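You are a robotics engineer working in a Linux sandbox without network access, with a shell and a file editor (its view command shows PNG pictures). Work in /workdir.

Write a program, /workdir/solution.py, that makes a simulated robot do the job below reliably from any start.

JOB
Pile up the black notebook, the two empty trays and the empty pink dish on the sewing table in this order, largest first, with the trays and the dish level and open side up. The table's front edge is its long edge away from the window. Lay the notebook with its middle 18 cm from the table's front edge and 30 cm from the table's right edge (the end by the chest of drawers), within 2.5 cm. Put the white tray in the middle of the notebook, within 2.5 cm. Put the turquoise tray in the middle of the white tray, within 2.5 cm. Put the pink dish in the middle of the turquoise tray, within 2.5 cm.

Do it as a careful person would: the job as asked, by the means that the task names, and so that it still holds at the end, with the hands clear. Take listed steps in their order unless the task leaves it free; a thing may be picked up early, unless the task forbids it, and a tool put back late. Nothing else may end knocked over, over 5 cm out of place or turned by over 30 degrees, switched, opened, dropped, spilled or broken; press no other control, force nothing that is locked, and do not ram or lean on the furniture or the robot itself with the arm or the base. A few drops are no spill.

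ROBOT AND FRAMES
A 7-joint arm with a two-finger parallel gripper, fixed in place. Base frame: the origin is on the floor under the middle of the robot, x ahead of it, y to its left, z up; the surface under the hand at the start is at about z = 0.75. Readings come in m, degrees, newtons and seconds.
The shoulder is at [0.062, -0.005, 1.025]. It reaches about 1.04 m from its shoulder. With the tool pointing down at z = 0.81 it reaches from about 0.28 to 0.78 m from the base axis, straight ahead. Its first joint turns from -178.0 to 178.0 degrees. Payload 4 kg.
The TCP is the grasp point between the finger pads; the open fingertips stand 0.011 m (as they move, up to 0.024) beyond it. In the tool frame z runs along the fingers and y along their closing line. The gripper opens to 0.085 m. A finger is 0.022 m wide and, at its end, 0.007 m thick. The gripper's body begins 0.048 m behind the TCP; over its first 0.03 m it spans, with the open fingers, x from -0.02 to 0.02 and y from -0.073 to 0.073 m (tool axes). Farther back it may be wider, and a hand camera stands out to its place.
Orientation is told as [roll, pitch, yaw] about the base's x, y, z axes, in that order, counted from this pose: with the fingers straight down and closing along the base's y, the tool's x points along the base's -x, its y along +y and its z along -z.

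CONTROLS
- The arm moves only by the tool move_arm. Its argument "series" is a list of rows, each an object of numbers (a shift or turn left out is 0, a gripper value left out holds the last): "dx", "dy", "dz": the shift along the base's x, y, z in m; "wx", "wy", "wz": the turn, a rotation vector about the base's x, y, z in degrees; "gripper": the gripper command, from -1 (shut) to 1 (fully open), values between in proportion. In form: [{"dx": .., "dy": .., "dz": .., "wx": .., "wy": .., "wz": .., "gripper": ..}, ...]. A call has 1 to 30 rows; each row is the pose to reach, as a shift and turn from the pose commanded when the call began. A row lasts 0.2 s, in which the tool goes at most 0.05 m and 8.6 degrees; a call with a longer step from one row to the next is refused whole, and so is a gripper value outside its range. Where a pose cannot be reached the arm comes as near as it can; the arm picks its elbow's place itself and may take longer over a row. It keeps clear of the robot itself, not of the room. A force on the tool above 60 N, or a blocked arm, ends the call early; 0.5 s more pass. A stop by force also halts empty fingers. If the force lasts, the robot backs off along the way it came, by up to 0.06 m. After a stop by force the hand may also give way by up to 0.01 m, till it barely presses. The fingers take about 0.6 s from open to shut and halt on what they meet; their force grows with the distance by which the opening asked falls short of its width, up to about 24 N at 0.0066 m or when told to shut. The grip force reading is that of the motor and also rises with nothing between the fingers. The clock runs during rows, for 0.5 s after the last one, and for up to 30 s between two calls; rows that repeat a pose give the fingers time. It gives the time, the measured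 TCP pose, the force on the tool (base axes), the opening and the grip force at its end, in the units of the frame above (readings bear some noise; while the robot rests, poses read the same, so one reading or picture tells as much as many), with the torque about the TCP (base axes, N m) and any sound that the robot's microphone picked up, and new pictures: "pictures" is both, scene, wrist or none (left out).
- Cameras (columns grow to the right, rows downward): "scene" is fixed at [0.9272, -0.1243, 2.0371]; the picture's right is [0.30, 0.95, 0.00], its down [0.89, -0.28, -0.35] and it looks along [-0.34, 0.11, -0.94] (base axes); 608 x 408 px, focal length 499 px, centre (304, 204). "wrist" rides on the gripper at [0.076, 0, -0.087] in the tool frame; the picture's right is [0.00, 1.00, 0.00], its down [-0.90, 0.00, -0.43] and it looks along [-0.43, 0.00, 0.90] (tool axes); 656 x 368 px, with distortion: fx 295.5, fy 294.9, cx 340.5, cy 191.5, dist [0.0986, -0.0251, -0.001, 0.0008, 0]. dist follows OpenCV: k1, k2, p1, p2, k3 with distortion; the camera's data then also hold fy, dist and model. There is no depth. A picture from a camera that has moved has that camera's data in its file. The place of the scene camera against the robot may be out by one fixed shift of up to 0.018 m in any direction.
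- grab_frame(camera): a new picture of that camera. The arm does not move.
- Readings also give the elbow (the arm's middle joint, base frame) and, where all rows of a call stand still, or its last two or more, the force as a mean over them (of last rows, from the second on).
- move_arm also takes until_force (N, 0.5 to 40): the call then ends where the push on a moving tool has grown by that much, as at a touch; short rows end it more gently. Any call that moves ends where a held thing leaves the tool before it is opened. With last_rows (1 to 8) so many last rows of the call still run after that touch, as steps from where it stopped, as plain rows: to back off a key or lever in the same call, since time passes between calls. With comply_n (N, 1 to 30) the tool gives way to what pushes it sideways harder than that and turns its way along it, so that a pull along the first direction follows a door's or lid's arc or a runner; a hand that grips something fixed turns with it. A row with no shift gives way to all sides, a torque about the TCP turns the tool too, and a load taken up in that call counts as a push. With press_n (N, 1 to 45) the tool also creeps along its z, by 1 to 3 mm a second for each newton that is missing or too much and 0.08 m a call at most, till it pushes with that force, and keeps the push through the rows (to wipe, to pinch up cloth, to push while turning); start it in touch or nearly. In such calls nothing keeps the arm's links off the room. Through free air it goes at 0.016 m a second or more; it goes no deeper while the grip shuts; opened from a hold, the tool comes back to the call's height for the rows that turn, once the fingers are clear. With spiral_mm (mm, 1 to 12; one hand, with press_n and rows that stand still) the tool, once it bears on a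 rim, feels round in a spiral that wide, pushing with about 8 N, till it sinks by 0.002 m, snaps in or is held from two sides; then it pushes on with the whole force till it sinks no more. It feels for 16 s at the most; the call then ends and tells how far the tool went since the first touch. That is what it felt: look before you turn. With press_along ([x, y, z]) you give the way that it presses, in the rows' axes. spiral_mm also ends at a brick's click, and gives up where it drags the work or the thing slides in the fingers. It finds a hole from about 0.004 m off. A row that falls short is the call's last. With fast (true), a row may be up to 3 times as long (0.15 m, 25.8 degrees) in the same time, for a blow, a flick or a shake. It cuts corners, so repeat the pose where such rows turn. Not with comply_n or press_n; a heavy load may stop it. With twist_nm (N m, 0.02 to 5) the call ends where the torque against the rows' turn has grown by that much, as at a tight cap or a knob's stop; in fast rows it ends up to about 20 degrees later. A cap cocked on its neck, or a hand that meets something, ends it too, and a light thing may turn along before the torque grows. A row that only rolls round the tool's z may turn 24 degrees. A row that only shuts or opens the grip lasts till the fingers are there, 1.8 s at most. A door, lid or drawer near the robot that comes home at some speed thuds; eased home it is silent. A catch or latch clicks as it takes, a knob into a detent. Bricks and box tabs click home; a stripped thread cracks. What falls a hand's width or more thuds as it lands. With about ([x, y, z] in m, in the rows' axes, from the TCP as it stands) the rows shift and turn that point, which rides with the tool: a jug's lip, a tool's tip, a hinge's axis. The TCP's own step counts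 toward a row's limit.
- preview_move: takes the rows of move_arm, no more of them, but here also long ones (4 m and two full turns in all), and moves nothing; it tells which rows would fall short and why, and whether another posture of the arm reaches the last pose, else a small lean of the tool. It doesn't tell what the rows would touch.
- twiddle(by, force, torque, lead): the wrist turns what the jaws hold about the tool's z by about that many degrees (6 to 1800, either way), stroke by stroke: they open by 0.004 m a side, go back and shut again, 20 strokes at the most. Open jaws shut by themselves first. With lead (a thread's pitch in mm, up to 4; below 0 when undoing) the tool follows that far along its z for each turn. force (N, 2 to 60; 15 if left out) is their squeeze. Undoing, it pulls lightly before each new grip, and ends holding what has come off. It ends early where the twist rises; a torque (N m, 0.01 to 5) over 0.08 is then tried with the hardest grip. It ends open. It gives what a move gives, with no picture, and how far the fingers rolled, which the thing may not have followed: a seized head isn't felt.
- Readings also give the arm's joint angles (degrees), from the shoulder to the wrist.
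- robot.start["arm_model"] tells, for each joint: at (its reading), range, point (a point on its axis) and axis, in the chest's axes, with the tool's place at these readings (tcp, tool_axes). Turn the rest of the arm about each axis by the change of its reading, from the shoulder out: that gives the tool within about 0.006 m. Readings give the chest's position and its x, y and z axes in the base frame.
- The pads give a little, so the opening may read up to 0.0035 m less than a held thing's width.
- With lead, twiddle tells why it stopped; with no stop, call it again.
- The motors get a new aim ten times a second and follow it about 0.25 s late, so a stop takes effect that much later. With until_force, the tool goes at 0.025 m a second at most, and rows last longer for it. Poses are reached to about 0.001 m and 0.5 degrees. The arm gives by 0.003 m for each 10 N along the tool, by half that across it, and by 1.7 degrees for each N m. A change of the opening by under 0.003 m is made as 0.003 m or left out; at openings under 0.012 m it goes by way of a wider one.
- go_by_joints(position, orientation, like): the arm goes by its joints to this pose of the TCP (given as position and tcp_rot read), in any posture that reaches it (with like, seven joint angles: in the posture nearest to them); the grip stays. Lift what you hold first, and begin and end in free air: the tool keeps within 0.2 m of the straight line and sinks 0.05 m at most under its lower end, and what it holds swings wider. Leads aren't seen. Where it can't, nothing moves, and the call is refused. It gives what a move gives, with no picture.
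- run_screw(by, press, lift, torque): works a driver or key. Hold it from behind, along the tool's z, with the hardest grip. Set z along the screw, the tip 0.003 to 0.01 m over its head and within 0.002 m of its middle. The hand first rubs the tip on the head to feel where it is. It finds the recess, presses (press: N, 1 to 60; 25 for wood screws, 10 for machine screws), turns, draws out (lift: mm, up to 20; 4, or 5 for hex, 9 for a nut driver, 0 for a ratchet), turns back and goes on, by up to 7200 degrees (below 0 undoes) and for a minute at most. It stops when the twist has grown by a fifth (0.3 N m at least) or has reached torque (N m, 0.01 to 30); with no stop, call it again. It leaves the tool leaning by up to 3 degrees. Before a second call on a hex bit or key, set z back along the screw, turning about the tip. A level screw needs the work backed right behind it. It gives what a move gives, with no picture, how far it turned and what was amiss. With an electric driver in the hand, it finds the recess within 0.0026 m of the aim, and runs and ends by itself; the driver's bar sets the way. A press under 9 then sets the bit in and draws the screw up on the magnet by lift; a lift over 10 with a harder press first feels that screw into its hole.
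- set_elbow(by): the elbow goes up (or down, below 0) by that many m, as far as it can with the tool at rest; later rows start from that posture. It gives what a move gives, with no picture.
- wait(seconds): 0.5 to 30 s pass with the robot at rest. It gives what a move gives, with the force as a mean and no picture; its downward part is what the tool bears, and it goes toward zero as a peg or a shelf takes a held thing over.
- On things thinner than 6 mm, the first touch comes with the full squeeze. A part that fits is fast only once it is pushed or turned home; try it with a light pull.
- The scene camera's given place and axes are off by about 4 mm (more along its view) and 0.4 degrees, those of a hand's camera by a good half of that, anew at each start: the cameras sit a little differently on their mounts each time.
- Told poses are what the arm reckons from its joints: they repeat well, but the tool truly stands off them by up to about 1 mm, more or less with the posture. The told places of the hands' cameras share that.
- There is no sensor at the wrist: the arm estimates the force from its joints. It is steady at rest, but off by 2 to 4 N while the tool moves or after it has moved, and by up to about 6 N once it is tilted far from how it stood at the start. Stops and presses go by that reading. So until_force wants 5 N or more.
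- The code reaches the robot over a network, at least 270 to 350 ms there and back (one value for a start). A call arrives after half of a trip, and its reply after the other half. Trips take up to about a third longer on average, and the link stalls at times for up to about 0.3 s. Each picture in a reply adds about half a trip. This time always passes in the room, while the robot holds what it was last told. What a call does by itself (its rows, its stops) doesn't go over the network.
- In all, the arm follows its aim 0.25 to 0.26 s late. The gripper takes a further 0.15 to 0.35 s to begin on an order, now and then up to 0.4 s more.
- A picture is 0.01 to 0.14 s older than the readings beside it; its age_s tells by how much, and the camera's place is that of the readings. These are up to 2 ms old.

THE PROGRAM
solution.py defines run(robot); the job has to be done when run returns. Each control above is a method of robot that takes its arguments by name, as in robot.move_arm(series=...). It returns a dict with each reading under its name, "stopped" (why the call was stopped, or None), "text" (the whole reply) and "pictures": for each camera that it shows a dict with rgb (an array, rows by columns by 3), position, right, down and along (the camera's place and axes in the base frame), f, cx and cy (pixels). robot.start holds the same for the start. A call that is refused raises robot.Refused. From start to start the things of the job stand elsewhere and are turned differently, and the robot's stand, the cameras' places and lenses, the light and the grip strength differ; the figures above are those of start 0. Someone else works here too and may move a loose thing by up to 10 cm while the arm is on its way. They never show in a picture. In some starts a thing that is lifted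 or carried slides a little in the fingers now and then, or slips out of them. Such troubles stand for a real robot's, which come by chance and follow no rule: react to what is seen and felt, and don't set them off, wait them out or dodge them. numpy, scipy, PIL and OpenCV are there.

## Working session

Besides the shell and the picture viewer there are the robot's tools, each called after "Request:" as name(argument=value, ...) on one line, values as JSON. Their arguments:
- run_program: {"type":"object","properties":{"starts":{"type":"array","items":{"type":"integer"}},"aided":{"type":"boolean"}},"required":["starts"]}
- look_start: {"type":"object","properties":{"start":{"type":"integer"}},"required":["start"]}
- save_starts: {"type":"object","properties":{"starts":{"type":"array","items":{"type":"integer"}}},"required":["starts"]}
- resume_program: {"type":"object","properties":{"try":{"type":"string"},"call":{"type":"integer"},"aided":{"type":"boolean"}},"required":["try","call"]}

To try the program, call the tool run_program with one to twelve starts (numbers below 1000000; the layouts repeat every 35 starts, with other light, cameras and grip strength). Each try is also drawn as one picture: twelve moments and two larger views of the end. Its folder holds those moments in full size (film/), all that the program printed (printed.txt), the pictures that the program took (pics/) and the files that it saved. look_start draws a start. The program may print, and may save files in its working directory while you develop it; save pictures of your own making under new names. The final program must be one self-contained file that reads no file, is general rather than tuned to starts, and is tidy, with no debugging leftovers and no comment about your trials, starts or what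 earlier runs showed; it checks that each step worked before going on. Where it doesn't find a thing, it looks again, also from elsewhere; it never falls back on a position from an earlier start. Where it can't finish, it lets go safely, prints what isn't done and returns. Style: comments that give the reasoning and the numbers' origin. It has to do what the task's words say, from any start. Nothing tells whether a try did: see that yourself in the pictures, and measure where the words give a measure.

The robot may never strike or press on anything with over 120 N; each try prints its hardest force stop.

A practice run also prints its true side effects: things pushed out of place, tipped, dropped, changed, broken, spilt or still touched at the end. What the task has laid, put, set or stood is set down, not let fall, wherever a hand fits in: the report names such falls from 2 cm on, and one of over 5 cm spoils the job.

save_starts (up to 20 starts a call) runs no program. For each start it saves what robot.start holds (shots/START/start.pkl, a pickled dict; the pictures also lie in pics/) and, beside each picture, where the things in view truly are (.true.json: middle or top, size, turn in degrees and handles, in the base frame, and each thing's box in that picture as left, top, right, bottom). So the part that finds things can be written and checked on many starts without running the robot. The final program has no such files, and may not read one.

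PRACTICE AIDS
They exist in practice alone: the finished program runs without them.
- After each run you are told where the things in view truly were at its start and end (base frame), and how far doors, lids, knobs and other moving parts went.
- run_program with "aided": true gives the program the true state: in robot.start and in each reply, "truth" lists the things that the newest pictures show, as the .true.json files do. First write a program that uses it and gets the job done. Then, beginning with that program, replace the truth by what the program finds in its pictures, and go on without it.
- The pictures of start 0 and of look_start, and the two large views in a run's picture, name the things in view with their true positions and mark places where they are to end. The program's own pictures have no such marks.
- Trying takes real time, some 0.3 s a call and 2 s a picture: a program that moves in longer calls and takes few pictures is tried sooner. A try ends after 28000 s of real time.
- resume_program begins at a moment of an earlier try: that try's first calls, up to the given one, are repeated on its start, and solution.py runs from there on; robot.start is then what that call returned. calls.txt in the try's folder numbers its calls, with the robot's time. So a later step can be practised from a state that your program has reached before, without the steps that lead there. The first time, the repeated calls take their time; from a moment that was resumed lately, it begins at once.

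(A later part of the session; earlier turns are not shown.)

```bash
cd /workdir && cat dev/p1.py dev/p2.py
```

```text
"""Pile up the notebook, the white tray, the turquoise tray and the pink dish.

All four are wider than the gripper opens. So the notebook is slid over the table under
two pressing fingertips, and the trays and the dish are carried by a pinch on one wall.
The turquoise tray is nested in the white one, and the dish is set across it.

Everything is located with the wrist camera, by fitting each thing's outline. The main
loop looks at the pile and mends its lowest wrong layer, so a thing that has been moved
or has slipped is dealt with like one that has not been fetched yet.

Units: metres, degrees, newtons; positions are in the base frame unless said otherwise.
"""
from collections import namedtuple
from contextlib import suppress
from itertools import chain

import cv2
import numpy as np
from scipy.spatial.transform import Rotation

# ------------------------------------------------------------------------------ the job

# Outer sizes of the things; "corner" is the radius of their corners seen from above.
Thing = namedtuple("Thing", "name length width height corner")
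NOTEBOOK = Thing("notebook", 0.210, 0.151, 0.013, 0.007)
WHITE = Thing("white tray", 0.170, 0.110, 0.018, 0.012)
TURQUOISE = Thing("turquoise tray", 0.160, 0.090, 0.016, 0.012)
PINK = Thing("pink dish", 0.140, 0.100, 0.024, 0.012)
CHALK = Thing("chalk", 0.046, 0.046, 0.007, 0.023)  # a disc that covers the triangle
PILE = (NOTEBOOK, WHITE, TURQUOISE, PINK)
WALL, FLOOR = 0.003, 0.004  # thickness of the trays' walls and floors

TABLE_Z = 0.75
GOAL = (0.18, 0.30)  # the notebook's middle, from the front edge and from the right edge
ALLOWED = 0.016  # off centre: the job's 2.5 cm, less a margin for errors of measurement

# The sewing machine stands fixed on the table; its box, in the table's frame.
MACHINE = np.array([[0.33, 0.50, 0.0], [0.53, 0.98, 0.34]])


class Unfinished(Exception):
    """The job can't go on."""


def layers_under(thing):
    return PILE[:PILE.index(thing)]


def layers_over(thing):
    return PILE[PILE.index(thing) + 1:]


# ----------------------------------------------------------------------------- geometry

UP = np.array([0.0, 0.0, 1.0])
FLAT = np.array([1.0, 1.0, 0.0])
TOOL_DOWN = np.diag([-1.0, 1.0, -1.0])  # the tool's axes at orientation [0, 0, 0]


def turn(vector):
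    return Rotation.from_rotvec(vector, degrees=True).as_matrix()


def unit(vector):
    return vector / np.linalg.norm(vector, axis=-1, keepdims=True)


def bearing(vector):
    return float(np.degrees(np.arctan2(vector[1], vector[0])))


def half_turn(angle, lowest=-90.0):
    """The angle, changed by half turns into [lowest, lowest + 180)."""
    return (angle - lowest) % 180.0 + lowest


def lean_of(axis):
    """The rotation vector that tips the vertical onto this axis."""
    normal = np.cross(UP, axis)
    sine = np.linalg.norm(normal)
    return normal * np.degrees(np.arctan2(sine, axis[2])) / max(sine, 1e-9)


class Pose(namedtuple("Pose", "pos rot")):
    """A frame. A thing's has its origin under its middle, x along it and z up."""

    def __matmul__(self, other):
        return Pose(self.pos + self.rot @ other.pos, self.rot @ other.rot)

    def inverse(self):
        return Pose(-self.rot.T @ self.pos, self.rot.T)

    def apply(self, points):
        return np.asarray(points) @ self.rot.T + self.pos

    def shifted(self, by):
        return Pose(self.pos + by, self.rot)

    def at_height(self, z):
        return Pose(self.pos * FLAT + UP * z, self.rot)

    @property
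    def yaw(self):
        return bearing(self.rot[:, 0])

    @property
    def tilt(self):
        return float(np.linalg.norm(lean_of(self.rot[:, 2])))


def level_pose(point, z, yaw):
    return Pose(np.array([point[0], point[1], z]), turn(UP * yaw))


def apart(a, b):
    """Distance of two points as seen from above."""
    return float(np.hypot(a[0] - b[0], a[1] - b[1]))


def outline(thing, spacing=0.004):
    """Points round a thing's underside and their outward normals, in its own frame."""
    core = np.array([thing.length / 2 - thing.corner, thing.width / 2 - thing.corner, 0])
    hubs = core * np.array([[1, 1, 0], [-1, 1, 0], [-1, -1, 0], [1, -1, 0]])
    points, normals = [], []
    for side in range(4):
        start, end = hubs[side], hubs[(side + 1) % 4]
        arc = np.linspace(0, 90, max(1, round(1.57 * thing.corner / spacing)), endpoint=False)
        run = np.linspace(0, 1, max(1, round(apart(start, end) / spacing)), endpoint=False)
        for angle, part in [(a, 0) for a in arc] + [(90, p) for p in run]:
            angle = np.radians(90 * side + angle)
            normals.append([np.cos(angle), np.sin(angle), 0])
            points.append(start + (end - start) * part)
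    return np.array(points) + thing.corner * np.array(normals), np.array(normals)


def body(thing, pose):
    """Points round a thing's foot and round its top edge."""
    ring = outline(thing, 0.008)[0]
    return pose.apply(np.vstack([ring, ring + UP * thing.height]))


def distance_to(thing, pose, points):
    """Distance of points from a thing's outline as seen from above; below 0 inside."""
    local = (np.asarray(points)[..., :2] - pose.pos[:2]) @ turn(UP * pose.yaw)[:2, :2]
    over = np.abs(local) - [thing.length / 2 - thing.corner, thing.width / 2 - thing.corner]
    return (np.linalg.norm(np.maximum(over, 0), axis=-1)
            + np.minimum(over.max(axis=-1), 0) - thing.corner)


def fingertip(opening):
    """How far the fingertips stand beyond the TCP; measured by touching the table."""
    return float(np.interp(opening, [0.015, 0.03, 0.06, 0.085], [0.0241, 0.0234, 0.019, 0.011]))


# ------------------------------------------------------------------------------- vision


def ramp(value, zero, one):
    return np.clip((value - zero) / (one - zero), 0, 1)


def sample(image, pixels):
    """The image at an array (rows, columns, 2) of pixel positions; 0 outside of it."""
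    return cv2.remap(image, pixels.astype(np.float32), None, cv2.INTER_LINEAR)


def white_balance(rgb):
    """The camera's colour cast, from the table: the largest bright, unclipped area."""
    pixels = cv2.blur(rgb.astype(np.float32), (5, 5)).reshape(-1, 3)
    pixels = pixels[pixels.max(axis=1) < 245]
    bright = pixels[pixels.mean(axis=1) > np.percentile(pixels.mean(axis=1), 70)]
    return np.median(bright / bright.mean(axis=1, keepdims=True), axis=0)


class View:
    """A wrist picture without distortion and colour cast, its pixels sorted by thing."""

    def __init__(self, picture, tool, opening, cast, camera_error):
        self.tool = tool
        self.origin = np.array(picture["position"], float) + tool.rot @ camera_error
        self.axes = np.array([picture["right"], picture["down"], picture["along"]], float)
        self.focal = np.array([picture["f"], picture.get("fy", picture["f"])])
        self.centre = np.array([picture["cx"], picture["cy"]])
        lens = np.array([[self.focal[0], 0, self.centre[0]],
                         [0, self.focal[1], self.centre[1]], [0, 0, 1]])
        dist = np.array(picture.get("dist", np.zeros(5)), float)
        raw = (picture["rgb"] / cast).astype(np.float32)
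        self.rgb = cv2.GaussianBlur(cv2.undistort(raw, lens, dist), (0, 0), 0.7)
        inside = cv2.undistort(np.ones(raw.shape[:2], np.float32), lens, dist) > 0.99
        self.glare = ((self.rgb * cast).mean(axis=2) > 250).astype(np.float32)

        # Log ratios of the channels change little with light and shade. Against the
        # table (0, 0), red/green and green/blue are about: white tray (0.03, 0.05),
        # turquoise tray (-0.19, 0.01), dish (0.24, 0.10), chalk (-0.14, -0.19), wooden
        # floor (0.19, 0.25). The ramps lie between those.
        logs = np.log(cv2.GaussianBlur(self.rgb, (0, 0), 0.8) + 4)
        rg, gb = logs[..., 0] - logs[..., 1], logs[..., 1] - logs[..., 2]
        grey = self.rgb.mean(axis=2)
        neutral = ramp(np.abs(rg), 0.13, 0.08) * ramp(np.abs(gb), 0.17, 0.12)
        # Exposure is automatic, so brightness counts relative to the table's, which is
        # among the brightest neutral pixels even where the notebook fills the picture.
        # The notebook has about 0.35 of it, a tray's shaded wall 0.4 to 0.7.
        usual, brightest = np.percentile(grey[inside & (neutral > 0.5)], [80, 98])
        light = grey / float(max(usual, 0.85 * brightest))
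        lit = ramp(light, 0.2, 0.3)
        self.table = neutral * ramp(light, 0.55, 0.65)
        self.member = {
            NOTEBOOK: neutral * ramp(light, 0.85, 0.25),
            WHITE: (neutral * ramp(0.5 * rg + gb, 0.015, 0.045) * ramp(rg, -0.05, -0.02)
                    * ramp(light, 0.45, 0.55)),
            TURQUOISE: lit * ramp(rg, -0.06, -0.12) * ramp(gb, -0.10, -0.06),
            PINK: (lit * ramp(rg, 0.10, 0.16) * ramp(rg, 0.55, 0.45)
                   * ramp(gb - 0.7 * rg, 0.02, -0.02)),
            CHALK: lit * ramp(rg, -0.04, -0.08) * ramp(gb, -0.08, -0.13),
        }

        self.near_white = cv2.dilate(cv2.medianBlur(self.member[WHITE], 3), np.ones((13, 13)))

        # The fingers are whatever is dark and colourless in the place where they belong.
        dark = (light < 0.55) & (self.member[TURQUOISE] + self.member[PINK] < 0.5) | (light < 0.3)
        fingers = cv2.morphologyEx(self.finger_zone(opening) * dark, cv2.MORPH_CLOSE,
                                   np.ones((7, 7)))
        self.valid = cv2.erode((inside & (fingers == 0)).astype(np.float32), np.ones((5, 5)),
                               borderValue=0)

    def project(self, points):
        local = (points - self.origin) @ self.axes.T
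        return self.centre + self.focal * local[..., :2] / np.maximum(local[..., 2:], 0.005)

    def hull(self, points):
        """A mask of the pixels that a convex body with these points covers."""
        mask = np.zeros(self.rgb.shape[:2], np.uint8)
        ahead = points[(points - self.origin) @ self.axes[2] > 0.005]
        if len(ahead) > 2:
            cv2.fillConvexPoly(mask, cv2.convexHull(self.project(ahead).astype(np.int32)), 1)
        return mask

    def hide(self, points):
        """Leave out a known body, so that what lies behind it doesn't count as missing."""
        self.valid = self.valid * (1 - self.hull(points))

    def finger_zone(self, opening):
        """A generous mask of the fingers and their links, from cross-sections along them."""
        half, tip = opening / 2, fingertip(opening)
        sections = [(0.012, half - 0.002, half + 0.012, tip),  # |x|, y from, y to, z
                    (0.013, half - 0.002, half + 0.018, tip - 0.016),
                    (0.014, half - 0.003, half + 0.022, tip - 0.038),
                    (0.018, half - 0.012, half + 0.028, tip - 0.040),
                    (0.020, 0.0, 0.075, -0.055)]
        return np.max([self.hull(self.tool.apply([(sign * x, side * y, z) for x, y0, y1, z in pair
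                                                  for sign in (1, -1) for y in (y0, y1)]))
                       for side in (1, -1) for pair in zip(sections, sections[1:])], axis=0)

    def from_above(self, image, grid, z):
        """The image as a map of the plane at height z; grid holds the cells' x and y."""
        return sample(image, self.project(np.dstack([grid, np.full(grid.shape[:2], z)])))


def cells(x_range, y_range, size):
    return np.dstack(np.meshgrid(np.arange(*x_range, size), np.arange(*y_range, size),
                                 indexing="ij"))


def fit_line(points):
    """Slope and offset of the line v = a * u + b that most points (u, v) lie on, or None."""
    if len(points) < 60:
        return None
    u, v = np.array(points).T
    pairs = np.random.default_rng(0).integers(len(u), size=(200, 2))
    pairs = pairs[np.abs(u[pairs[:, 0]] - u[pairs[:, 1]]) > 0.08]
    lines = [np.polyfit(u[pair], v[pair], 1) for pair in pairs]
    near = max((np.abs(np.polyval(line, u) - v) < 0.004 for line in lines), key=np.sum, default=[])
    return np.polyfit(u[near], v[near], 1) if np.sum(near) >= 60 else None


def find_table(views):
    """The table's frame, or None: origin at the front right corner, x toward the window.

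    The robot faces the front edge, so the right end is toward -y. The edges are where
    the bright top begins along the rows and the columns of a map of the table's plane.
    """
    size = 0.002
    grid = cells((0.05, 1.0), (-0.8, 0.8), size)
    front, right = [], []
    for view in views:
        valid = view.from_above(view.valid, grid, TABLE_Z) > 0.99
        top = valid & (view.from_above(view.table, grid, TABLE_Z) > 0.5)
        top = cv2.morphologyEx(top.astype(np.uint8), cv2.MORPH_OPEN, np.ones((5, 5)))
        count, labels, stats, _ = cv2.connectedComponentsWithStats(top)
        if count < 2:
            continue
        top = labels == 1 + np.argmax(stats[1:, cv2.CC_STAT_AREA])
        for j, i in enumerate(top.argmax(axis=0)):
            if i >= 5 and valid[i - 5:i, j].all():
                front.append((grid[i, j, 1], grid[i, j, 0] - size / 2))
        for i, j in enumerate(top.argmax(axis=1)):
            if j >= 5 and valid[i, j - 5:j].all():
                right.append((grid[i, j, 0], grid[i, j, 1] - size / 2))
    front, right = fit_line(front), fit_line(right)
    if front is None or right is None or abs(front[0] + right[0]) > 0.05:  # 3 degrees off square
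        return None
    corner = np.linalg.solve([[1, -front[0]], [-right[0], 1]], [front[1], right[1]])
    return level_pose(corner, TABLE_Z, bearing([1, -front[0]]))


def search(view, thing, table, z):
    """A rough level pose of the thing at height z anywhere over the table, or None.

    A band inside the outline must have the thing's colour and a band outside must not.
    Bands, because the white tray's floor loses its tint where it is overexposed.
    """
    size = 0.004
    x, y = table.pos[:2]
    grid = cells((x - 0.06, x + 0.85), (y - 0.06, y + 1.1), size)
    top = z + thing.height
    known = view.from_above(view.valid, grid, top)
    if thing is NOTEBOOK:  # the robot's stand beside the table is black too
        rays = np.dstack([grid, np.full(grid.shape[:2], top)]) - view.origin
        ground = view.origin + rays * (view.origin[2] - TABLE_Z) / (view.origin[2] - top)
        known *= table.inverse().apply(ground)[..., :2].min(axis=2) > 0.004
    colour = ramp(view.from_above(view.member[thing], grid, top), 0.4, 0.6) * known
    if colour.sum() * size ** 2 < 0.03 * thing.length * thing.width:
        return None
    span = size * round(np.hypot(thing.length, thing.width) / 2 / size + 7)
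    patch = cells((-span, span + size / 2), (-span, span + size / 2), size)
    best, found = 0.45, None
    for yaw in range(0, 180, 6) if thing in PILE else [0]:
        depth = distance_to(thing, level_pose((0, 0), 0, yaw), patch)
        inner = (depth < -0.002) & (depth > -0.018) if thing in PILE else depth < -0.012
        score, enough = 0, True
        for band, sign in ((inner, 1), ((depth > 0.004) & (depth < 0.020), -1)):
            kernel = (band / band.sum()).astype(np.float32)
            cover, hits = (cv2.filter2D(image, -1, kernel, borderType=cv2.BORDER_CONSTANT)
                           for image in (known, colour))
            # The constant makes a whole outline win over a part of one.
            score += sign * hits / (cover + 0.1)
            enough &= cover > 0.4
        score = np.where(enough, score, 0)
        at = np.unravel_index(score.argmax(), score.shape)
        if score[at] > best:
            best, found = score[at], level_pose(grid[at], z, yaw)
    return found


# Weights on red, green and blue for a signal that is higher on the thing than on all its
# neighbours. The coloured ones ignore brightness, so that a bright rim nearby doesn't
# draw their edges; the dish's also ignores the brown of the floor.
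SIGNAL = {NOTEBOOK: np.array([-1, -1, -1]) / 3, WHITE: np.array([10, 1, -8]) / 3,
          TURQUOISE: np.array([-1.5, 1.5, 0]), PINK: np.array([1.5, -2.8, 1.3])}


def find_edges(view, thing, pose, reach):
    """Look for the thing's silhouette up to `reach` pixels from where the pose puts it.

    Returns the outline points that could show (in the thing's frame), their outward
    normals in the picture, the edges' pixel positions, and which of them were found.
    """
    ring, outward = outline(thing)
    # A wall's silhouette is its top edge, or its foot where the camera sees its outside.
    # Both edges are rounded off; the offsets come from pictures of known poses.
    foot = ring - outward * 0.001 + UP * 0.002
    rim = ring + UP * (thing.height - 0.003)
    pixels = view.project(pose.apply(rim))
    tangent = unit(np.roll(pixels, -1, axis=0) - np.roll(pixels, 1, axis=0))
    normals = tangent[:, ::-1] * [1, -1]
    normals *= np.sign(np.sum(normals * (pixels - pixels.mean(axis=0))))
    lower = np.sum((view.project(pose.apply(foot)) - pixels) * normals, axis=1) > 0
    points = np.where(lower[:, None], foot, rim)
    if thing is WHITE:  # beside an overexposed table, only the rim's inner edge shows
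        washed = ~lower & (sample(view.glare, (pixels + 3 * normals)[None])[0] > 0.5)
        points = points - washed[:, None] * outward * 0.002
    pixels = view.project(pose.apply(points))

    # Profiles across the outline in half pixels. The edge is the steepest fall of the
    # thing's signal among the places that have its colour 2.5 pixels inside only.
    pad = 5
    steps = np.arange(-2 * reach - pad, 2 * reach + pad + 1) / 2
    lines = pixels[:, None] + normals[:, None] * steps[:, None]
    valid = sample(view.valid, lines)
    member = sample(view.member[thing], lines)
    # The white rim, up to 9 pixels wide, may be overexposed: its tint can lie further in.
    within = sample(view.near_white, lines) if thing is WHITE else member
    drop = (within[:, :-2 * pad] - member[:, 2 * pad:]) * valid[:, :-2 * pad] * valid[:, 2 * pad:]
    fall = -np.gradient(sample(view.rgb, lines) @ SIGNAL[thing], axis=1)[:, pad:-pad]
    # The notebook's own shadow is nearly as dark as it, so a small drop must do there.
    strength = fall * (ramp(drop, 0.05, 0.3) if thing is NOTEBOOK else ramp(drop, 0.25, 0.6))
    peak = strength.argmax(axis=1)
    window = np.abs(np.arange(strength.shape[1]) - peak[:, None]) <= 3
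    weight = window * np.maximum(strength - 0.6 * strength.max(axis=1, keepdims=True), 0)
    shift = weight @ steps[pad:-pad] / (weight.sum(axis=1) + 1e-9)

    inside = sample(view.valid, (pixels - 2 * normals)[None])[0]
    show = (inside > 0.5) & (sample(view.valid, (pixels + 3 * normals)[None])[0] > 0.99)
    edges = pixels + normals * shift[:, None]
    return points[show], normals[show], edges[show], strength.max(axis=1)[show] > 1


class Fit(namedtuple("Fit", "pose seen match")):
    """A pose, the share of its outline that is in sight, and the share of that found there.

    Right poses match by 0.8 or more, or by 0.7 in deep shade; wrong ones by under 0.5.
    """

    @property
    def score(self):
        return self.match if self.seen > 0.15 else 0.0

    @property
    def good(self):
        return self.score > (0.6 if self.seen > 0.35 else 0.8)  # a scrap can match by chance

    @property
    def sure(self):
        return self.score > 0.8


NO_FIT = Fit(None, 0.0, 0.0)

# How far a guess may be off: shifts along and turns about the thing's x, y and z.
STANDING = (0.01, 0.01, 0, 0, 0, 5)
ANY_HEIGHT = (0.01, 0.01, 0.01, 0, 0, 5)
ANY_POSE = (0.02, 0.02, 0.01, 5, 5, 10)
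IN_HAND = (0.005, 0.005, 0.005, 4, 4, 3)


def fit_outline(view, thing, guess, spread, pivot=(0, 0, 0)):
    """The pose near the guess whose silhouette fits best, by robust Gauss-Newton steps.

    The turns are taken about `pivot`, a point in the thing's frame.
    """
    spread, pivot = np.array(spread, float), np.array(pivot, float)

    def posed(x):
        rot = turn(x[3:] * spread[3:])
        return guess @ Pose(x[:3] * spread[:3] + pivot - rot @ pivot, rot)

    def misses(x):
        return np.sum((view.project(posed(x).apply(points)) - edges) * normals, axis=1)

    x = np.zeros(6)
    widest = 0.018 * view.focal[0] / np.linalg.norm(guess.pos - view.origin)  # 18 mm in pixels
    for reach in [r for r in (40, 40, 24, 24, 14, 14) if r < widest] + [8, 8, 5, 4, 4]:
        points, normals, edges, found = find_edges(view, thing, posed(x), reach)
        if found.sum() < 10:
            return Fit(guess, len(points) / len(outline(thing)[0]), 0.0)
        for scale in (reach / 2, reach / 3, reach / 4):
            miss = misses(x)
            jacobian = np.array([misses(x + d) - miss for d in 1e-3 * np.eye(6)]).T / 1e-3
            # Neighbouring points err alike, so twenty of them count as one of 0.4 pixels.
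            weight = found / (1 + (miss / scale) ** 2) ** 2 / (20 * 0.4 ** 2)
            information = jacobian.T @ (jacobian * weight[:, None]) + np.eye(6)
            x = x - np.linalg.solve(information, jacobian.T @ (weight * miss) + x)
    return Fit(posed(x), len(points) / len(outline(thing)[0]),
               float(np.mean(found & (np.abs(misses(x)) < 2.5))))


def best_of(fits):
    """The best of these fits; they are tried only until one is sure."""
    best = NO_FIT
    for fit in fits:
        best = max(best, fit, key=lambda f: f.score)
        if best.sure:
            break
    return best
```

```bash
cd /workdir && cat dev/p3.py
```

```text
# ------------------------------------------------------------------------------ the arm

SHOULDER = np.array([0.062, -0.005, 1.025])
OPEN = 0.085
# The last joint's stop lies near a yaw of 0. Between 70 and 250 degrees it is never met
# anywhere over this end of the table, and that half turn is all a symmetric gripper needs.
LOWEST_YAW = 70.0
CRUISE_Z = 0.85  # here the fingertips pass 2 cm over the finished pile


def tool_pose(position, yaw, lean=(0, 0, 0)):
    return Pose(np.array(position, float), turn(lean) @ turn(UP * yaw) @ TOOL_DOWN)


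def yaw_and_lean(tool):
    lean = lean_of(-tool.rot[:, 2])
    return bearing((turn(lean).T @ tool.rot @ TOOL_DOWN)[:, 0]) % 360, lean


def drawn_back(tool, by):
    return tool.shifted(-by * tool.rot[:, 2])


def in_reach(tool):
    """The wrist, 0.31 m behind the TCP, gets 0.235 to 0.73 m from the shoulder."""
    return 0.25 < np.linalg.norm(drawn_back(tool, 0.31).pos - SHOULDER) < 0.705


def clear_of_machine(tool, table):
    """Tests balls round the gripper, the camera, the hand's neck and the wrist."""
    centres = table.inverse().apply(tool.apply(
        [(0, 0, -0.04), (0.076, 0, -0.1), (0, 0, -0.2), (0, 0, -0.31)]))
    gaps = np.linalg.norm(centres - np.clip(centres, *MACHINE), axis=1)
    return bool(np.all(gaps > [0.085, 0.055, 0.07, 0.07]))


def path(start, goal, step=0.04, twist=7.0, pivot=(0, 0, 0)):
    """Tool poses up to the goal, between which a point of the tool's frame goes straight."""
    (yaw0, lean0), (yaw1, lean1) = yaw_and_lean(start), yaw_and_lean(goal)
    first, last = start.apply(pivot), goal.apply(pivot)
    angle = abs(yaw1 - yaw0) + np.linalg.norm(lean1 - lean0)
    count = int(np.ceil(max(np.linalg.norm(last - first) / step, angle / twist, 1)))
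    poses = []
    for part in np.arange(1, count + 1) / count:
        tool = tool_pose(first + (last - first) * part, yaw0 + (yaw1 - yaw0) * part,
                         lean0 + (lean1 - lean0) * part)
        poses.append(tool.shifted(-tool.rot @ pivot))
    return poses


class Hand:
    """The robot's controls in terms of absolute poses."""

    def __init__(self, robot):
        self.robot = robot
        self.reading = robot.start

    @property
    def pose(self):
        rot = Rotation.from_euler("xyz", self.reading["tcp_rot"], degrees=True).as_matrix()
        return Pose(np.array(self.reading["position"], float), rot @ TOOL_DOWN)

    @property
    def opening(self):
        return self.reading["gripper_width"]

    @property
    def pinching(self):
        """Shut empty fingers read 0, one wall 2.8 mm, the walls of two nested trays 5.5 mm."""
        return 0.001 < self.opening < 0.008

    @property
    def stopped(self):
        return bool(self.reading["stopped"])

    def row_to(self, pose):
        here = self.pose
        twist = Rotation.from_matrix(pose.rot @ here.rot.T).as_rotvec(degrees=True)
        return dict(zip(("dx", "dy", "dz", "wx", "wy", "wz"),
                        map(float, [*(pose.pos - here.pos), *twist])))

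    def follow(self, poses, opening=None, **options):
        """Go through the poses; tells whether the hand got to the last without a stop."""
        for first in range(0, len(poses), 24):  # keeps a call's turn under 180 degrees
            rows = [self.row_to(pose) for pose in poses[first:first + 24]]
            if opening is not None:
                rows[0]["gripper"] = 2 * opening / OPEN - 1
            self.reading = self.robot.move_arm(series=rows, **options)
            rest = np.abs(list(self.row_to(poses[first + len(rows) - 1]).values()))
            if self.stopped or rest[:2].max() > 0.008 or rest[3:].max() > 3:
                return False
        return True

    def go(self, goal, step=0.04, **options):
        return self.follow(path(self.pose, goal, step), **options)

    def grip(self, opening):
        self.reading = self.robot.move_arm(series=[{"gripper": 2 * opening / OPEN - 1}])

    def feel_down_to(self, z):
        """Lower the TCP till it touches; 6 N is safely over the force reading's error."""
        return not self.go(self.pose.at_height(z), step=0.003, until_force=6)

    def withdraw(self):
        """Come straight up out of whatever the fingers are in."""
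        for _ in range(3):  # leaving a thing that was pressed on can count as a stop
            if self.pose.pos[2] > CRUISE_Z - 0.005:
                return
            self.go(drawn_back(self.pose, (CRUISE_Z - self.pose.pos[2]) / -self.pose.rot[2, 2]),
                    step=0.015)
        raise Unfinished("the hand can't rise")

    def unwind(self, position):
        """Take up a posture with the elbow up and the last joint far from its stop."""
        here = self.pose
        above = np.array([position[0], np.clip(here.pos[1], -0.3, 0.3), position[2]])
        self.go(Pose(above, here.rot))
        if self.stopped:
            raise Unfinished("the hand can't rise")
        shoulder = bearing(position)
        self.reading = self.robot.go_by_joints(position=list(position), orientation=[0, 0, 90],
                                               like=[shoulder, 10, 0, 75, 0, 95, -90 - shoulder])

    def snapshot(self):
        return self.robot.grab_frame(camera="wrist")["pictures"]["wrist"], self.pose, self.opening
```

```bash
cd /workdir && sed -n 1,300p dev/p4.py
```

```text
# -------------------------------------------------------------- where the things are now


class Scene:
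    """What is known of the table and the things on it."""

    def __init__(self):
        self.table = None
        self.poses = {}
        self.cast = None
        self.camera_error = np.zeros(3)  # the camera's true place less its told one, tool axes
        self.failed_nestings = 0

    @property
    def goal(self):
        return self.table.apply([*GOAL, 0])

    def view(self, snapshot):
        view = View(*snapshot, self.cast, self.camera_error)
        if self.table:  # the machine has a turquoise panel
            lattice = np.meshgrid(*np.linspace(*MACHINE, 8).T)
            view.hide(self.table.apply(np.reshape(lattice, (3, -1)).T))
        return view

    def others(self, thing):
        return [(other, pose) for other, pose in self.poses.items() if other is not thing]

    def inside_table(self, points):
        """How far the outermost of these points is from the front and the right edge."""
        return self.table.inverse().apply(points)[..., :2].min()

    def levels(self, thing, middle):
        """The heights at which the thing can stand level with its middle at this place."""
        for base in reversed(layers_under(thing)):
            pose = self.poses.get(base)
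            if pose and distance_to(base, pose, middle) < 0:
                nests = (thing, base) == (TURQUOISE, WHITE)
                return [pose.pos[2] + rise for rise in [base.height] + nests * [FLOOR]]
        return [TABLE_Z]

    def measure(self, view, thing, guess):
        """Fit height and tilt too; if the thing stands level, use that for a better fit."""
        free = fit_outline(view, thing, guess, ANY_POSE)
        heights = free.pose.apply(outline(thing)[0])[:, 2]
        for z in self.levels(thing, free.pose.pos):
            # Caught on a neighbour, one side of a tray would be 12 mm or more too high.
            if thing is NOTEBOOK or np.abs(heights - z).max() < 0.007:
                level = level_pose(free.pose.pos, z, free.pose.yaw)
                return fit_outline(view, thing, level, STANDING)
        return free

    def discover(self, view, thing, guess=None):
        """Fit a thing afresh: near a guess, then on the table and at the pile's heights."""
        rises = (0.0,) if thing is NOTEBOOK else (0.0, 0.017, 0.033)
        guesses = chain([guess], (search(view, thing, self.table, TABLE_Z + r) for r in rises))
        return best_of(self.measure(view, thing, pose) for pose in guesses if pose)

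    def follow(self, view, thing):
        """Fit a thing where it was, or afresh if that place is in sight and it isn't there."""
        kept = fit_outline(view, thing, self.poses[thing], STANDING)
        if kept.sure or kept.seen < 0.25:
            return kept
        # A tilted pose can be bent to almost any part of an outline, so it doesn't count.
        fresh = self.discover(view, thing, self.poses[thing])
        return fresh if fresh.score > kept.score + 0.15 and fresh.pose.tilt < 0.01 else kept

    def spot(self, views, thing):
        """Take a missing thing's pose from the distant view that shows most of it."""
        if thing is CHALK:  # it only has to be kept clear of, so a rough place will do
            pose = next(filter(None, (search(v, thing, self.table, TABLE_Z) for v in views)), None)
            if pose:
                self.poses[thing] = pose
            return
        for other, pose in self.others(thing):
            if other in layers_over(thing):
                for view in views:
                    view.hide(body(other, pose))
        rough = [(view, search(view, thing, self.table, TABLE_Z)) for view in views]
        fits = [fit_outline(view, thing, pose, STANDING) for view, pose in rough if pose]
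        if not any(fit.good for fit in fits):
            fits = [self.discover(view, thing) for view in views]
        fits = [fit for fit in fits if fit.good]
        if fits:
            pose = max(fits, key=lambda fit: fit.seen * fit.match).pose
            # From afar its height is vague; it is on top of whatever layer lies there.
            self.poses[thing] = pose.at_height(self.levels(thing, pose.pos)[0])

    def update(self, view, disturbed=None, held=None):
        """Measure the things near the hand anew, from the top down; returns those seen."""
        seen = []
        # From a carrying hand's height, the white tray's wall hides a nested tray's foot.
        # That tray is then taken to stay as it is in the white one.
        seat = held is PINK and self.nested and self.poses[WHITE].inverse() @ self.poses[TURQUOISE]
        for thing, pose in sorted(self.others(held), key=lambda item: -item[1].pos[2]):
            distance = distance_to(thing, pose, view.tool.pos)
            if thing is disturbed:
                fit = self.discover(view, thing, pose)
            elif thing is CHALK or distance > 0.1 or seat and thing is TURQUOISE:
                fit = NO_FIT  # a slanting view from afar would only spoil what is known
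            else:
                fit = self.follow(view, thing)
            if fit.good:
                seen.append(thing)
                # Seen from one side, the notebook's shadow can pass for an edge 11 mm off.
                vague = thing is NOTEBOOK and (held or distance > 0)
                if not vague or apart(fit.pose.pos, pose.pos) > 0.015:
                    self.poses[thing] = fit.pose
            if fit.good or fit.seen < 0.25 and thing is not disturbed:
                view.hide(body(thing, self.poses[thing]))
        if seat:
            self.poses[TURQUOISE] = self.poses[WHITE] @ seat
        return seen

    @property
    def nested(self):
        """Whether the turquoise tray stands inside the white one."""
        if TURQUOISE not in self.poses or WHITE not in self.poses:
            return False
        place = self.poses[WHITE].inverse().apply(self.poses[TURQUOISE].pos)
        return apart(place, (0, 0)) < 0.012 and abs(place[2] - FLOOR) < 0.004

    def place_for(self, thing):
        """A tray's pose on the layer below it."""
        base = layers_under(thing)[-1]
        # The dish is wider than the turquoise tray, and is safest across it. The turquoise
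        # tray can stand across the white one in the same way, if it won't go in.
        if thing is PINK or thing is TURQUOISE and self.failed_nestings >= 3 and not self.nested:
            rise, angle = base.height, 90
        else:
            rise, angle = FLOOR if thing is TURQUOISE else base.height, 0
        return self.poses[base] @ level_pose((0, 0), rise, angle)

    def placed(self, thing):
        """Whether this layer is as the job wants it."""
        if any(layer not in self.poses for layer in (*layers_under(thing), thing)):
            return False
        pose = self.poses[thing]
        place = self.goal if thing is NOTEBOOK else self.place_for(thing).pos
        return (pose.tilt < 2 and apart(pose.pos, place) < ALLOWED
                and abs(pose.pos[2] - place[2]) < 0.004)

    def lowest_wrong(self):
        return next((thing for thing in PILE if not self.placed(thing)), None)


# ----------------------------------------------------------------------------- planning

# The tool in the thing's frame, the thing in the tool's once it is held, and the opening.
Grasp = namedtuple("Grasp", "tool held opening")


def gap(thing, poses, other, other_pose):
    """The least distance, seen from above, of a thing at any of these poses from another."""
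    points = body(other, other_pose)
    return min(distance_to(thing, pose, points).min() for pose in poses)


def finger_room(scene, thing, tool, opening):
    """The least sideways distance of the lowered fingers from the other things."""
    # A finger is 22 mm wide, and about 13 mm thick at the height of a neighbour's rim.
    tips = tool.apply([(x, side * (opening / 2 + y), fingertip(opening)) for side in (1, -1)
                       for x in (-0.011, 0, 0.011) for y in np.linspace(0, 0.013, 6)])
    room = np.inf
    for other, pose in scene.others(thing):
        lower = pose.inverse().apply(tips)[:, 2] < other.height + 0.001
        distance = distance_to(other, pose, tips[lower])
        if other in PILE[1:]:  # a tray is hollow
            distance = np.abs(distance + WALL / 2) - WALL / 2
        room = min(room, distance.min(initial=np.inf))
    return room


def pinch(thing, pose, outward, offset, floor):
    """The tool that pinches the wall on this side, leaning no more than its reach needs.

    Returns the tool's pose, the held thing's pose in the tool, and the lean; or None.
    """
    along = np.cross(UP, outward)
    wall = outward * (np.array([thing.length, thing.width, 0]) - WALL) / 2 + along * offset
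    sense = 1 if 0 <= bearing(pose.rot @ along) % 360 - LOWEST_YAW < 180 else -1
    upright = tool_pose((0, 0, 0), bearing(sense * along)).rot
    away = pose.rot.T @ unit(pose.apply(wall) * FLAT)
    for lean in sorted(range(-24, 40, 2), key=abs):  # above 0, the wrist leans to the robot
        # Leaning across the near wall, the pinch tips the far side up. At any other wall
        # that would force the tray into the table, so there the tool leans along the wall.
        across = lean > 0 and outward @ away < -0.6
        way = -outward if across else along * np.copysign(1, along @ away)
        rot = turn(np.cross(way, UP) * lean) @ upright
        # The fingertips' lowest corner stays 1.5 mm over the floor.
        tip = wall + UP * (floor + 0.0015 + 0.011 * np.sin(np.radians(abs(lean))))
        tool = drawn_back(Pose(tip, rot), fingertip(0))
        if in_reach(pose @ tool):
            aligned = drawn_back(Pose(tip, upright if across else rot), fingertip(0))
            return tool, aligned.inverse(), abs(lean)
    return None


def choose_grasp(scene, thing, failed):
    """The best pinch. The costs count in degrees of lean; `failed` holds earlier misses."""
    pose, options = scene.poses[thing], []
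    # With the turquoise tray inside, the white one is taken by the walls of both.
    floor = 2 * FLOOR if thing is WHITE and scene.nested else FLOOR
    for outward in np.array([(0, 1, 0), (0, -1, 0), (1, 0, 0), (-1, 0, 0)], float):
        for offset in (0, 0.02, -0.02):
            found = pinch(thing, pose, outward, offset, floor)
            if found is None:
                continue
            local, held, lean = found
            tool = pose @ local
            if not clear_of_machine(tool, scene.table):
                continue
            cost = lean + 200 * abs(offset) + 20 * sum(apart(tool.pos, p) < 0.03 for p in failed)
            # A short wall gives the weight a longer lever, and at the turquoise tray's
            # ends the white tray has no room for a finger.
            cost += abs(outward[0]) * (60 if thing is TURQUOISE else 10)
            # A touch on a wall that overhangs the table could tip the thing off.
            cost += 40 * (scene.inside_table(tool.pos) < 0.01)
            # The high side of a tipped thing is the free one. And the near wall is no stretch.
            cost -= 60 * (pose.rot @ outward)[2]
            cost += 2 * (pose.rot @ outward @ tool.pos > 0)
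            for opening, risk in ((0.02, 0), (0.03, 5), (0.012, 12)):
                cramp = np.clip(0.005 - finger_room(scene, thing, tool, opening), 0, 0.015)
                options.append((cost + risk + 5000 * cramp, Grasp(local, held, opening)))
    if not options:
        raise Unfinished(f"the {thing.name} is out of reach")
    return min(options, key=lambda option: option[0])[1]


def tool_for(pose, held, yaw):
    """The tool that holds a thing at this pose or half a turn from it, near the hand's yaw."""
    def cost(tool):
        tool_yaw = yaw_and_lean(tool)[0]
        return abs(tool_yaw - yaw) + 360 * (abs(tool_yaw - (LOWEST_YAW + 90)) > 100)

    return min((pose @ level_pose((0, 0), 0, half) @ held.inverse() for half in (0, 180)), key=cost)


def free_spot(scene, thing, held, yaw):
    """A near pose on the table that is clear of everything, and of the notebook's way."""
    notebook = scene.poses[NOTEBOOK]
    obstacles = scene.others(thing) + [
        (NOTEBOOK, notebook.shifted(part * (scene.goal - notebook.pos))) for part in (0.5, 1)]
    options = []
    for point in cells((0.10, 0.56), (0.09, 0.36), 0.03).reshape(-1, 2):
        for angle in (0, 90):
            pose = scene.table @ level_pose(point, 0, angle)
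            tool = tool_for(pose, held, yaw)
            if in_reach(tool) and clear_of_machine(tool, scene.table):
                room = min(scene.inside_table(body(thing, pose)) + 0.02,
                           *(gap(thing, [pose], *obstacle) for obstacle in obstacles))
                options.append((min(room, 0.035) - 0.02 * apart(pose.pos, scene.poses[thing].pos),
                                pose))
    merit, pose = max(options, key=lambda option: option[0], default=(-1, None))
    if merit < 0:
        raise Unfinished(f"there is no room to set the {thing.name} aside")
    return pose


def notebook_route(scene):
    """Waypoints for the notebook's middle, and the poses that it passes on them.

    It goes straight, or along a lane that runs with the front edge; 3 cm of room are enough.
    """
    notebook = scene.poses[NOTEBOOK]
    start = scene.table.inverse().apply(notebook.pos)
    routes = [[GOAL]] + [[(x, start[1]), (x, GOAL[1]), GOAL] for x in np.arange(0.12, 0.2, 0.02)]
    options = []
    for route in routes:
        points = [notebook.pos] + [scene.table.apply([x, y, 0]) for x, y in route]
        swept = [Pose(point, notebook.rot) for a, b in zip(points, points[1:])
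                 for point in np.linspace(a, b, 2 + int(apart(a, b) / 0.02))]
        room = sum(min(gap(NOTEBOOK, swept, *other), 0.03) for other in scene.others(NOTEBOOK))
        options.append((room - 0.01 * sum(map(apart, points, points[1:])), points[1:], swept))
    return max(options, key=lambda option: option[0])[1:]


# ------------------------------------------------------------------------------ the work


class Job:
    def __init__(self, robot):
        self.hand = Hand(robot)
        self.scene = Scene()
        self.seen = []  # the things that the last close look showed
        self.failed_pinches = []

    def look(self):
        return self.scene.view(self.hand.snapshot())

    def travel(self, goal, opening):
        """Take the empty hand over the things and round the machine; True if it got there."""
        self.hand.withdraw()
        here, table = self.hand.pose, self.scene.table
        above = drawn_back(goal, max(CRUISE_Z - goal.pos[2], 0))
        poses = path(here, above)
        if table and not all(clear_of_machine(pose, table) for pose in poses):
            hub = tool_pose(self.scene.goal, 90).at_height(max(here.pos[2], above.pos[2]))
            poses = path(here, hub) + path(hub, above)
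        arrived = self.hand.follow(poses + path(above, goal, 0.02), opening)
        if self.hand.stopped:
```

```bash
cd /workdir && sed -n 301,600p dev/p4.py
```

```text
            raise Unfinished("the arm was stopped on its way")
        return arrived

    def survey(self, things):
        """Look over the table from above the machine's height, in up to three sweeps."""
        scene = self.scene
        for thing in things:
            scene.poses.pop(thing, None)
        # A picture covers 1 m across the table and 0.4 m along it.
        for x, y, z in ((0.42, -0.08, 1.17), (0.48, 0.02, 1.13), (0.34, -0.14, 1.19)):
            snapshots = []
            for along in (0.28, 0, -0.28):
                tool = tool_pose((x, y + along, z), 90)
                self.travel(tool, OPEN)
                snapshots.append(self.hand.snapshot())
            if scene.table is None:
                scene.cast = white_balance(np.vstack([shot[0]["rgb"] for shot in snapshots]))
                scene.table = find_table([scene.view(shot) for shot in snapshots])
                if scene.table is None:
                    continue
            views = [scene.view(shot) for shot in snapshots]
            for thing in [thing for thing in things if thing not in scene.poses]:
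                scene.spot(views, thing)
            if all(thing in scene.poses for thing in things):
                return
        if scene.table is None:
            raise Unfinished("the table's corner can't be found")
        for thing in things:
            if thing in PILE and thing not in scene.poses:
                raise Unfinished(f"the {thing.name} can't be found")

    def look_at(self, point, yaw=90):
        """A view from 0.18 m over a point, where a whole thing shows above the fingers."""
        inward = np.cross(unit(point * FLAT), UP)
        tools = (drawn_back(tool_pose(point, yaw, inward * lean), 0.18) for lean in range(0, 50, 2))
        tool = next((tool for tool in tools if in_reach(tool)), None)
        if tool is None:
            raise Unfinished("a thing is out of reach")
        for _ in range(10):
            if clear_of_machine(tool, self.scene.table):
                break
            tool = tool.shifted(0.1 * (self.scene.goal - tool.pos) * FLAT)
        self.travel(tool, OPEN)
        return self.look()

    def locate(self, thing):
        """Measure a thing from close by, following it up if it isn't where it was."""
        for _ in range(4):
            expected = self.scene.poses[thing].pos
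            self.seen = self.scene.update(self.look_at(expected), disturbed=thing)
            if thing not in self.seen:
                self.survey([thing])
            elif apart(self.scene.poses[thing].pos, expected) < 0.03:
                return
        raise Unfinished(f"the {thing.name} can't be made out")

    def calibrate(self):
        """Find how the camera sits on its mount, from a tray seen with the hand turned two ways.

        In each view the tray seems off its true place by the camera's error, turned with the
        hand. Its true height is the table's; its true x and y are two more unknowns.
        """
        scene = self.scene
        for thing in (TURQUOISE, PINK, WHITE):
            pose, rows, values = scene.poses[thing], [], []
            for yaw in (180, 90):
                view = self.look_at(pose.pos, yaw)
                fit = fit_outline(view, thing, pose.at_height(TABLE_Z), ANY_HEIGHT)
                if fit.sure:
                    rows.append(np.hstack([view.tool.rot, -np.eye(3)[:, :2]]))
                    values.append(UP * TABLE_Z - fit.pose.pos)
            if len(rows) == 2:
                error = np.linalg.lstsq(np.vstack(rows), np.hstack(values), rcond=None)[0][:3]
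                if np.linalg.norm(error) < 0.016:  # more than that, and the tray was moved
                    scene.camera_error = error
                    return

    def blocker(self, thing):
        """The topmost tray that lies on the thing, or where the thing has to go."""
        scene, pose = self.scene, self.scene.poses[thing]
        needed = notebook_route(scene)[1] if thing is NOTEBOOK else [scene.place_for(thing)]
        # No finger fits beside the nested turquoise tray: it goes wherever the white one goes.
        trays = [(other, place) for other, place in scene.others(thing)
                 if other in layers_over(thing) and not (other is TURQUOISE and scene.nested)]
        blockers = [other for other, place in trays
                    if gap(thing, needed, other, place) < 0.002
                    or gap(thing, [pose], other, place) < -0.002 and place.pos[2] > pose.pos[2]]
        return max(blockers, key=lambda other: scene.poses[other].pos[2], default=None)

    def slide_notebook(self):
        """Press two fingertips on the notebook and take it along to its place."""
        scene, hand = self.scene, self.hand
        # The fingers are 5 cm to each side of the TCP: both must bear over the table.
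        middle = scene.table.inverse().apply(scene.poses[NOTEBOOK].pos)
        spot = scene.table.apply([np.clip(middle[0], 0.065, max(0.24, 0.74 - middle[1])),
                                  middle[1], 0])
        touch_z = TABLE_Z + NOTEBOOK.height + fingertip(OPEN)
        if not self.travel(tool_pose(spot, 90).at_height(touch_z + 0.015), OPEN):
            return
        if not hand.feel_down_to(touch_z - 0.007) or abs(hand.pose.pos[2] - touch_z) > 0.005:
            return
        if NOTEBOOK not in scene.update(self.look()) or self.blocker(NOTEBOOK):
            return
        if apart(scene.poses[NOTEBOOK].pos, scene.table.apply(middle)) > 0.02:
            return

        # With 10 N the rubber pads hold the cover well, and the table lets it slide.
        hand.follow([hand.pose] * 2, press_n=10)
        # The last waypoint comes twice, to make up for what the notebook lags behind.
        for point in [*notebook_route(scene)[0], scene.goal]:
            shift = (point - scene.poses[NOTEBOOK].pos) * FLAT
            before = hand.pose.pos
            through = hand.go(hand.pose.shifted(shift), step=0.025, press_n=10)
            expected = scene.poses[NOTEBOOK].shifted((hand.pose.pos - before) * FLAT)
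            scene.poses[NOTEBOOK] = expected
            if NOTEBOOK not in scene.update(self.look()) or not through:
                break
        self.locate(NOTEBOOK)

    def pick(self, thing):
        """Pinch the thing by a wall; returns its pose in the tool, or None after a miss."""
        scene, hand = self.scene, self.hand
        grasp = choose_grasp(scene, thing, self.failed_pinches)
        planned = scene.poses[thing] @ grasp.tool
        # A last look, 2 cm over the rim: it may have been moved in the meantime.
        if (self.travel(drawn_back(planned, 0.035), grasp.opening)
                and thing in scene.update(self.look())):
            tool = scene.poses[thing] @ grasp.tool
            if apart(tool.pos, planned.pos) > 0.008:
                return None
            above = drawn_back(tool, 0.03)
            hand.follow(path(hand.pose, above) + [above] + path(above, tool, 0.005), until_force=8)
            short = (tool.pos - hand.pose.pos) @ tool.rot[:, 2]
            if short < 0.007:  # or else a finger has landed on a rim
                hand.grip(0)
                walls = round(hand.opening / WALL)
                if walls == (2 if thing is WHITE and scene.nested else 1):
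                    return grasp.held.shifted(UP * short)
                hand.grip(grasp.opening)
        self.failed_pinches.append(planned.pos)
        return None

    def check_hold(self, thing, held):
        """The thing's pose in the tool as the camera sees it now, or None if it is lost."""
        if not self.hand.pinching:
            return None
        view = self.look()
        pads = held.inverse().apply([0, 0, fingertip(0) - 0.005])
        fit = fit_outline(view, thing, view.tool @ held, IN_HAND, pads)
        if not fit.sure:
            # It may have slid along the wall. Such a guess must explain more of the outline,
            # since it could match well just by putting the far end out of the picture.
            for along in (0.012, -0.012, 0.024, -0.024):
                guess = view.tool @ held.shifted([along, 0, 0])
                other = fit_outline(view, thing, guess, IN_HAND, pads)
                if other.seen * other.match > fit.seen * fit.match + 0.04:
                    fit = other
        pose = fit.pose if fit.good else view.tool @ held
        self.scene.poses[thing] = pose
        view.hide(body(thing, pose))
        self.scene.update(view, held=thing)
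        return view.tool.inverse() @ pose

    def carry(self, thing, held, spot, clearance, offset, tolerance):
        """Bring the held thing level over a spot (None: the pile), offset in the tool's axes.

        It passes only just over the other things, since it may slip out. Its seat in the
        fingers and the pile are measured anew after each leg. Returns that seat, or None.
        """
        scene, hand = self.scene, self.hand
        corrections = 0
        for _ in range(16):
            z = max(body(*other)[:, 2].max() for other in scene.others(thing)) + clearance
            pose = (spot or scene.place_for(thing)).at_height(z)
            tool = tool_for(pose, held, yaw_and_lean(hand.pose)[0]) @ Pose(offset, np.eye(3))
            error = (body(thing, tool @ held) - body(thing, hand.pose @ held)) * [1, 1, 0.4]
            error = np.linalg.norm(error, axis=1).max()
            corrections += error < 0.01
            if error < tolerance or corrections > 3:
                return held
            lift = z - body(thing, hand.pose @ held)[:, 2].min()
            if lift > 0.006:
                poses = path(hand.pose, hand.pose.shifted(UP * lift), 0.01)
            else:  # gently, at 0.125 m and 25 degrees a second
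                poses = path(hand.pose, tool, 0.025, 5.0, held.pos)[:7]
            hand.follow(poses)
            if hand.stopped and hand.pinching:
                raise Unfinished(f"the arm was stopped while it carried the {thing.name}")
            scene.poses[thing] = hand.pose @ held
            held = self.check_hold(thing, held)
            if held is None:
                return None
        raise Unfinished(f"the {thing.name} can't be brought to its place")

    def deliver(self, thing, held, aside):
        """Carry the held thing to the pile or aside and lower it; False if it slips out."""
        scene, hand = self.scene, self.hand
        spot = None
        if not aside:
            # From 2 cm short of the pile the camera sees its far end past the held thing.
            held = self.carry(thing, held, None, 0.010, np.array([-0.02, 0, 0]), 0.008)
            aside = not all(map(scene.placed, layers_under(thing))) or self.blocker(thing)
        if held and aside:
            spot = free_spot(scene, thing, held, yaw_and_lean(hand.pose)[0])
            held = self.carry(thing, held, spot, 0.010, np.zeros(3), 0.008)
        if held is None:
            return False
        # Nested, the turquoise tray has 2 mm to spare at each end and 7 mm at each side.
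        # It goes 4 mm toward the far side, which leaves room for the outer finger.
        nesting = thing is TURQUOISE and spot is None
        offset = nesting * np.array([0, np.copysign(0.004, held.pos[1]), 0])
        for _ in range(3):
            held = self.carry(thing, held, spot, 0.004, offset, 0.001 if nesting else 0.004)
            if held is None:
                return False
            hand.feel_down_to(hand.pose.pos[2] - (hand.pose @ held).pos[2] + TABLE_Z - 0.005)
            held = self.check_hold(thing, held)
            if held is None:
                return False
            # Caught on a rim, a corner would be 14 mm too high.
            highest = scene.poses[thing].apply(outline(thing)[0])[:, 2].max()
            if highest < (spot or scene.place_for(thing)).pos[2] + 0.008:
                break
        return True

    def move(self, thing, aside=False):
        """Take a tray to its place in the pile or out of the way, and see how it ended up."""
        scene = self.scene
        held = self.pick(thing)
        if held is None:
            return
        loaded = thing is WHITE and scene.nested
        if loaded:
            del scene.poses[TURQUOISE]
        delivered = self.deliver(thing, held, aside)
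        if not delivered:
            print(f"The {thing.name} slipped out of the fingers.")
            pose = scene.poses[thing]  # it has landed on the highest thing under it
            z = max(scene.levels(thing, point)[0] for point in body(thing, pose))
            scene.poses[thing] = level_pose(pose.pos, z, pose.yaw)
        if loaded:
            scene.poses[TURQUOISE] = scene.poses[WHITE].shifted(UP * FLOOR)
        self.hand.grip(0.012)  # any wider, and the outer finger would shove the tray below
        self.locate(thing)
        if delivered and not aside and thing is TURQUOISE and not scene.placed(thing):
            scene.failed_nestings += 1

    def pile_up(self):
        scene = self.scene
        self.hand.unwind((0.42, -0.08, 1.17))
        self.survey(PILE + (CHALK,))
        self.calibrate()
        for _ in range(40):
            # The job is done when one picture shows all four, each as it should be.
            thing = scene.lowest_wrong() or next((t for t in PILE if t not in self.seen), None)
            if thing is None:
                return
            self.locate(thing)
            if scene.lowest_wrong() is not thing:
                continue
            blocker = self.blocker(thing)
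            if blocker:
                self.locate(blocker)
                self.move(blocker, aside=True)
            elif thing is NOTEBOOK:
                self.slide_notebook()
            else:
                self.move(thing)
        raise Unfinished("too many attempts have failed")

    def let_go(self):
        """Set down whatever is held where it is, and take the hand clear."""
        if self.hand.pinching:
            self.hand.feel_down_to(TABLE_Z + fingertip(0))
            self.hand.grip(0.012)
        self.hand.withdraw()


def run(robot):
    job = Job(robot)
    try:
        job.pile_up()
        print("The pile is done.")
    except Exception as trouble:  # whatever it was, the hand must not stay in the pile
        wrong = job.scene.lowest_wrong()
        left = ", ".join(t.name for t in PILE[PILE.index(wrong):]) if wrong else "the last check"
        print(f"Stopped, because {trouble}. Not done: {left}.")
        with suppress(Unfinished, robot.Refused):
            job.let_go()
```

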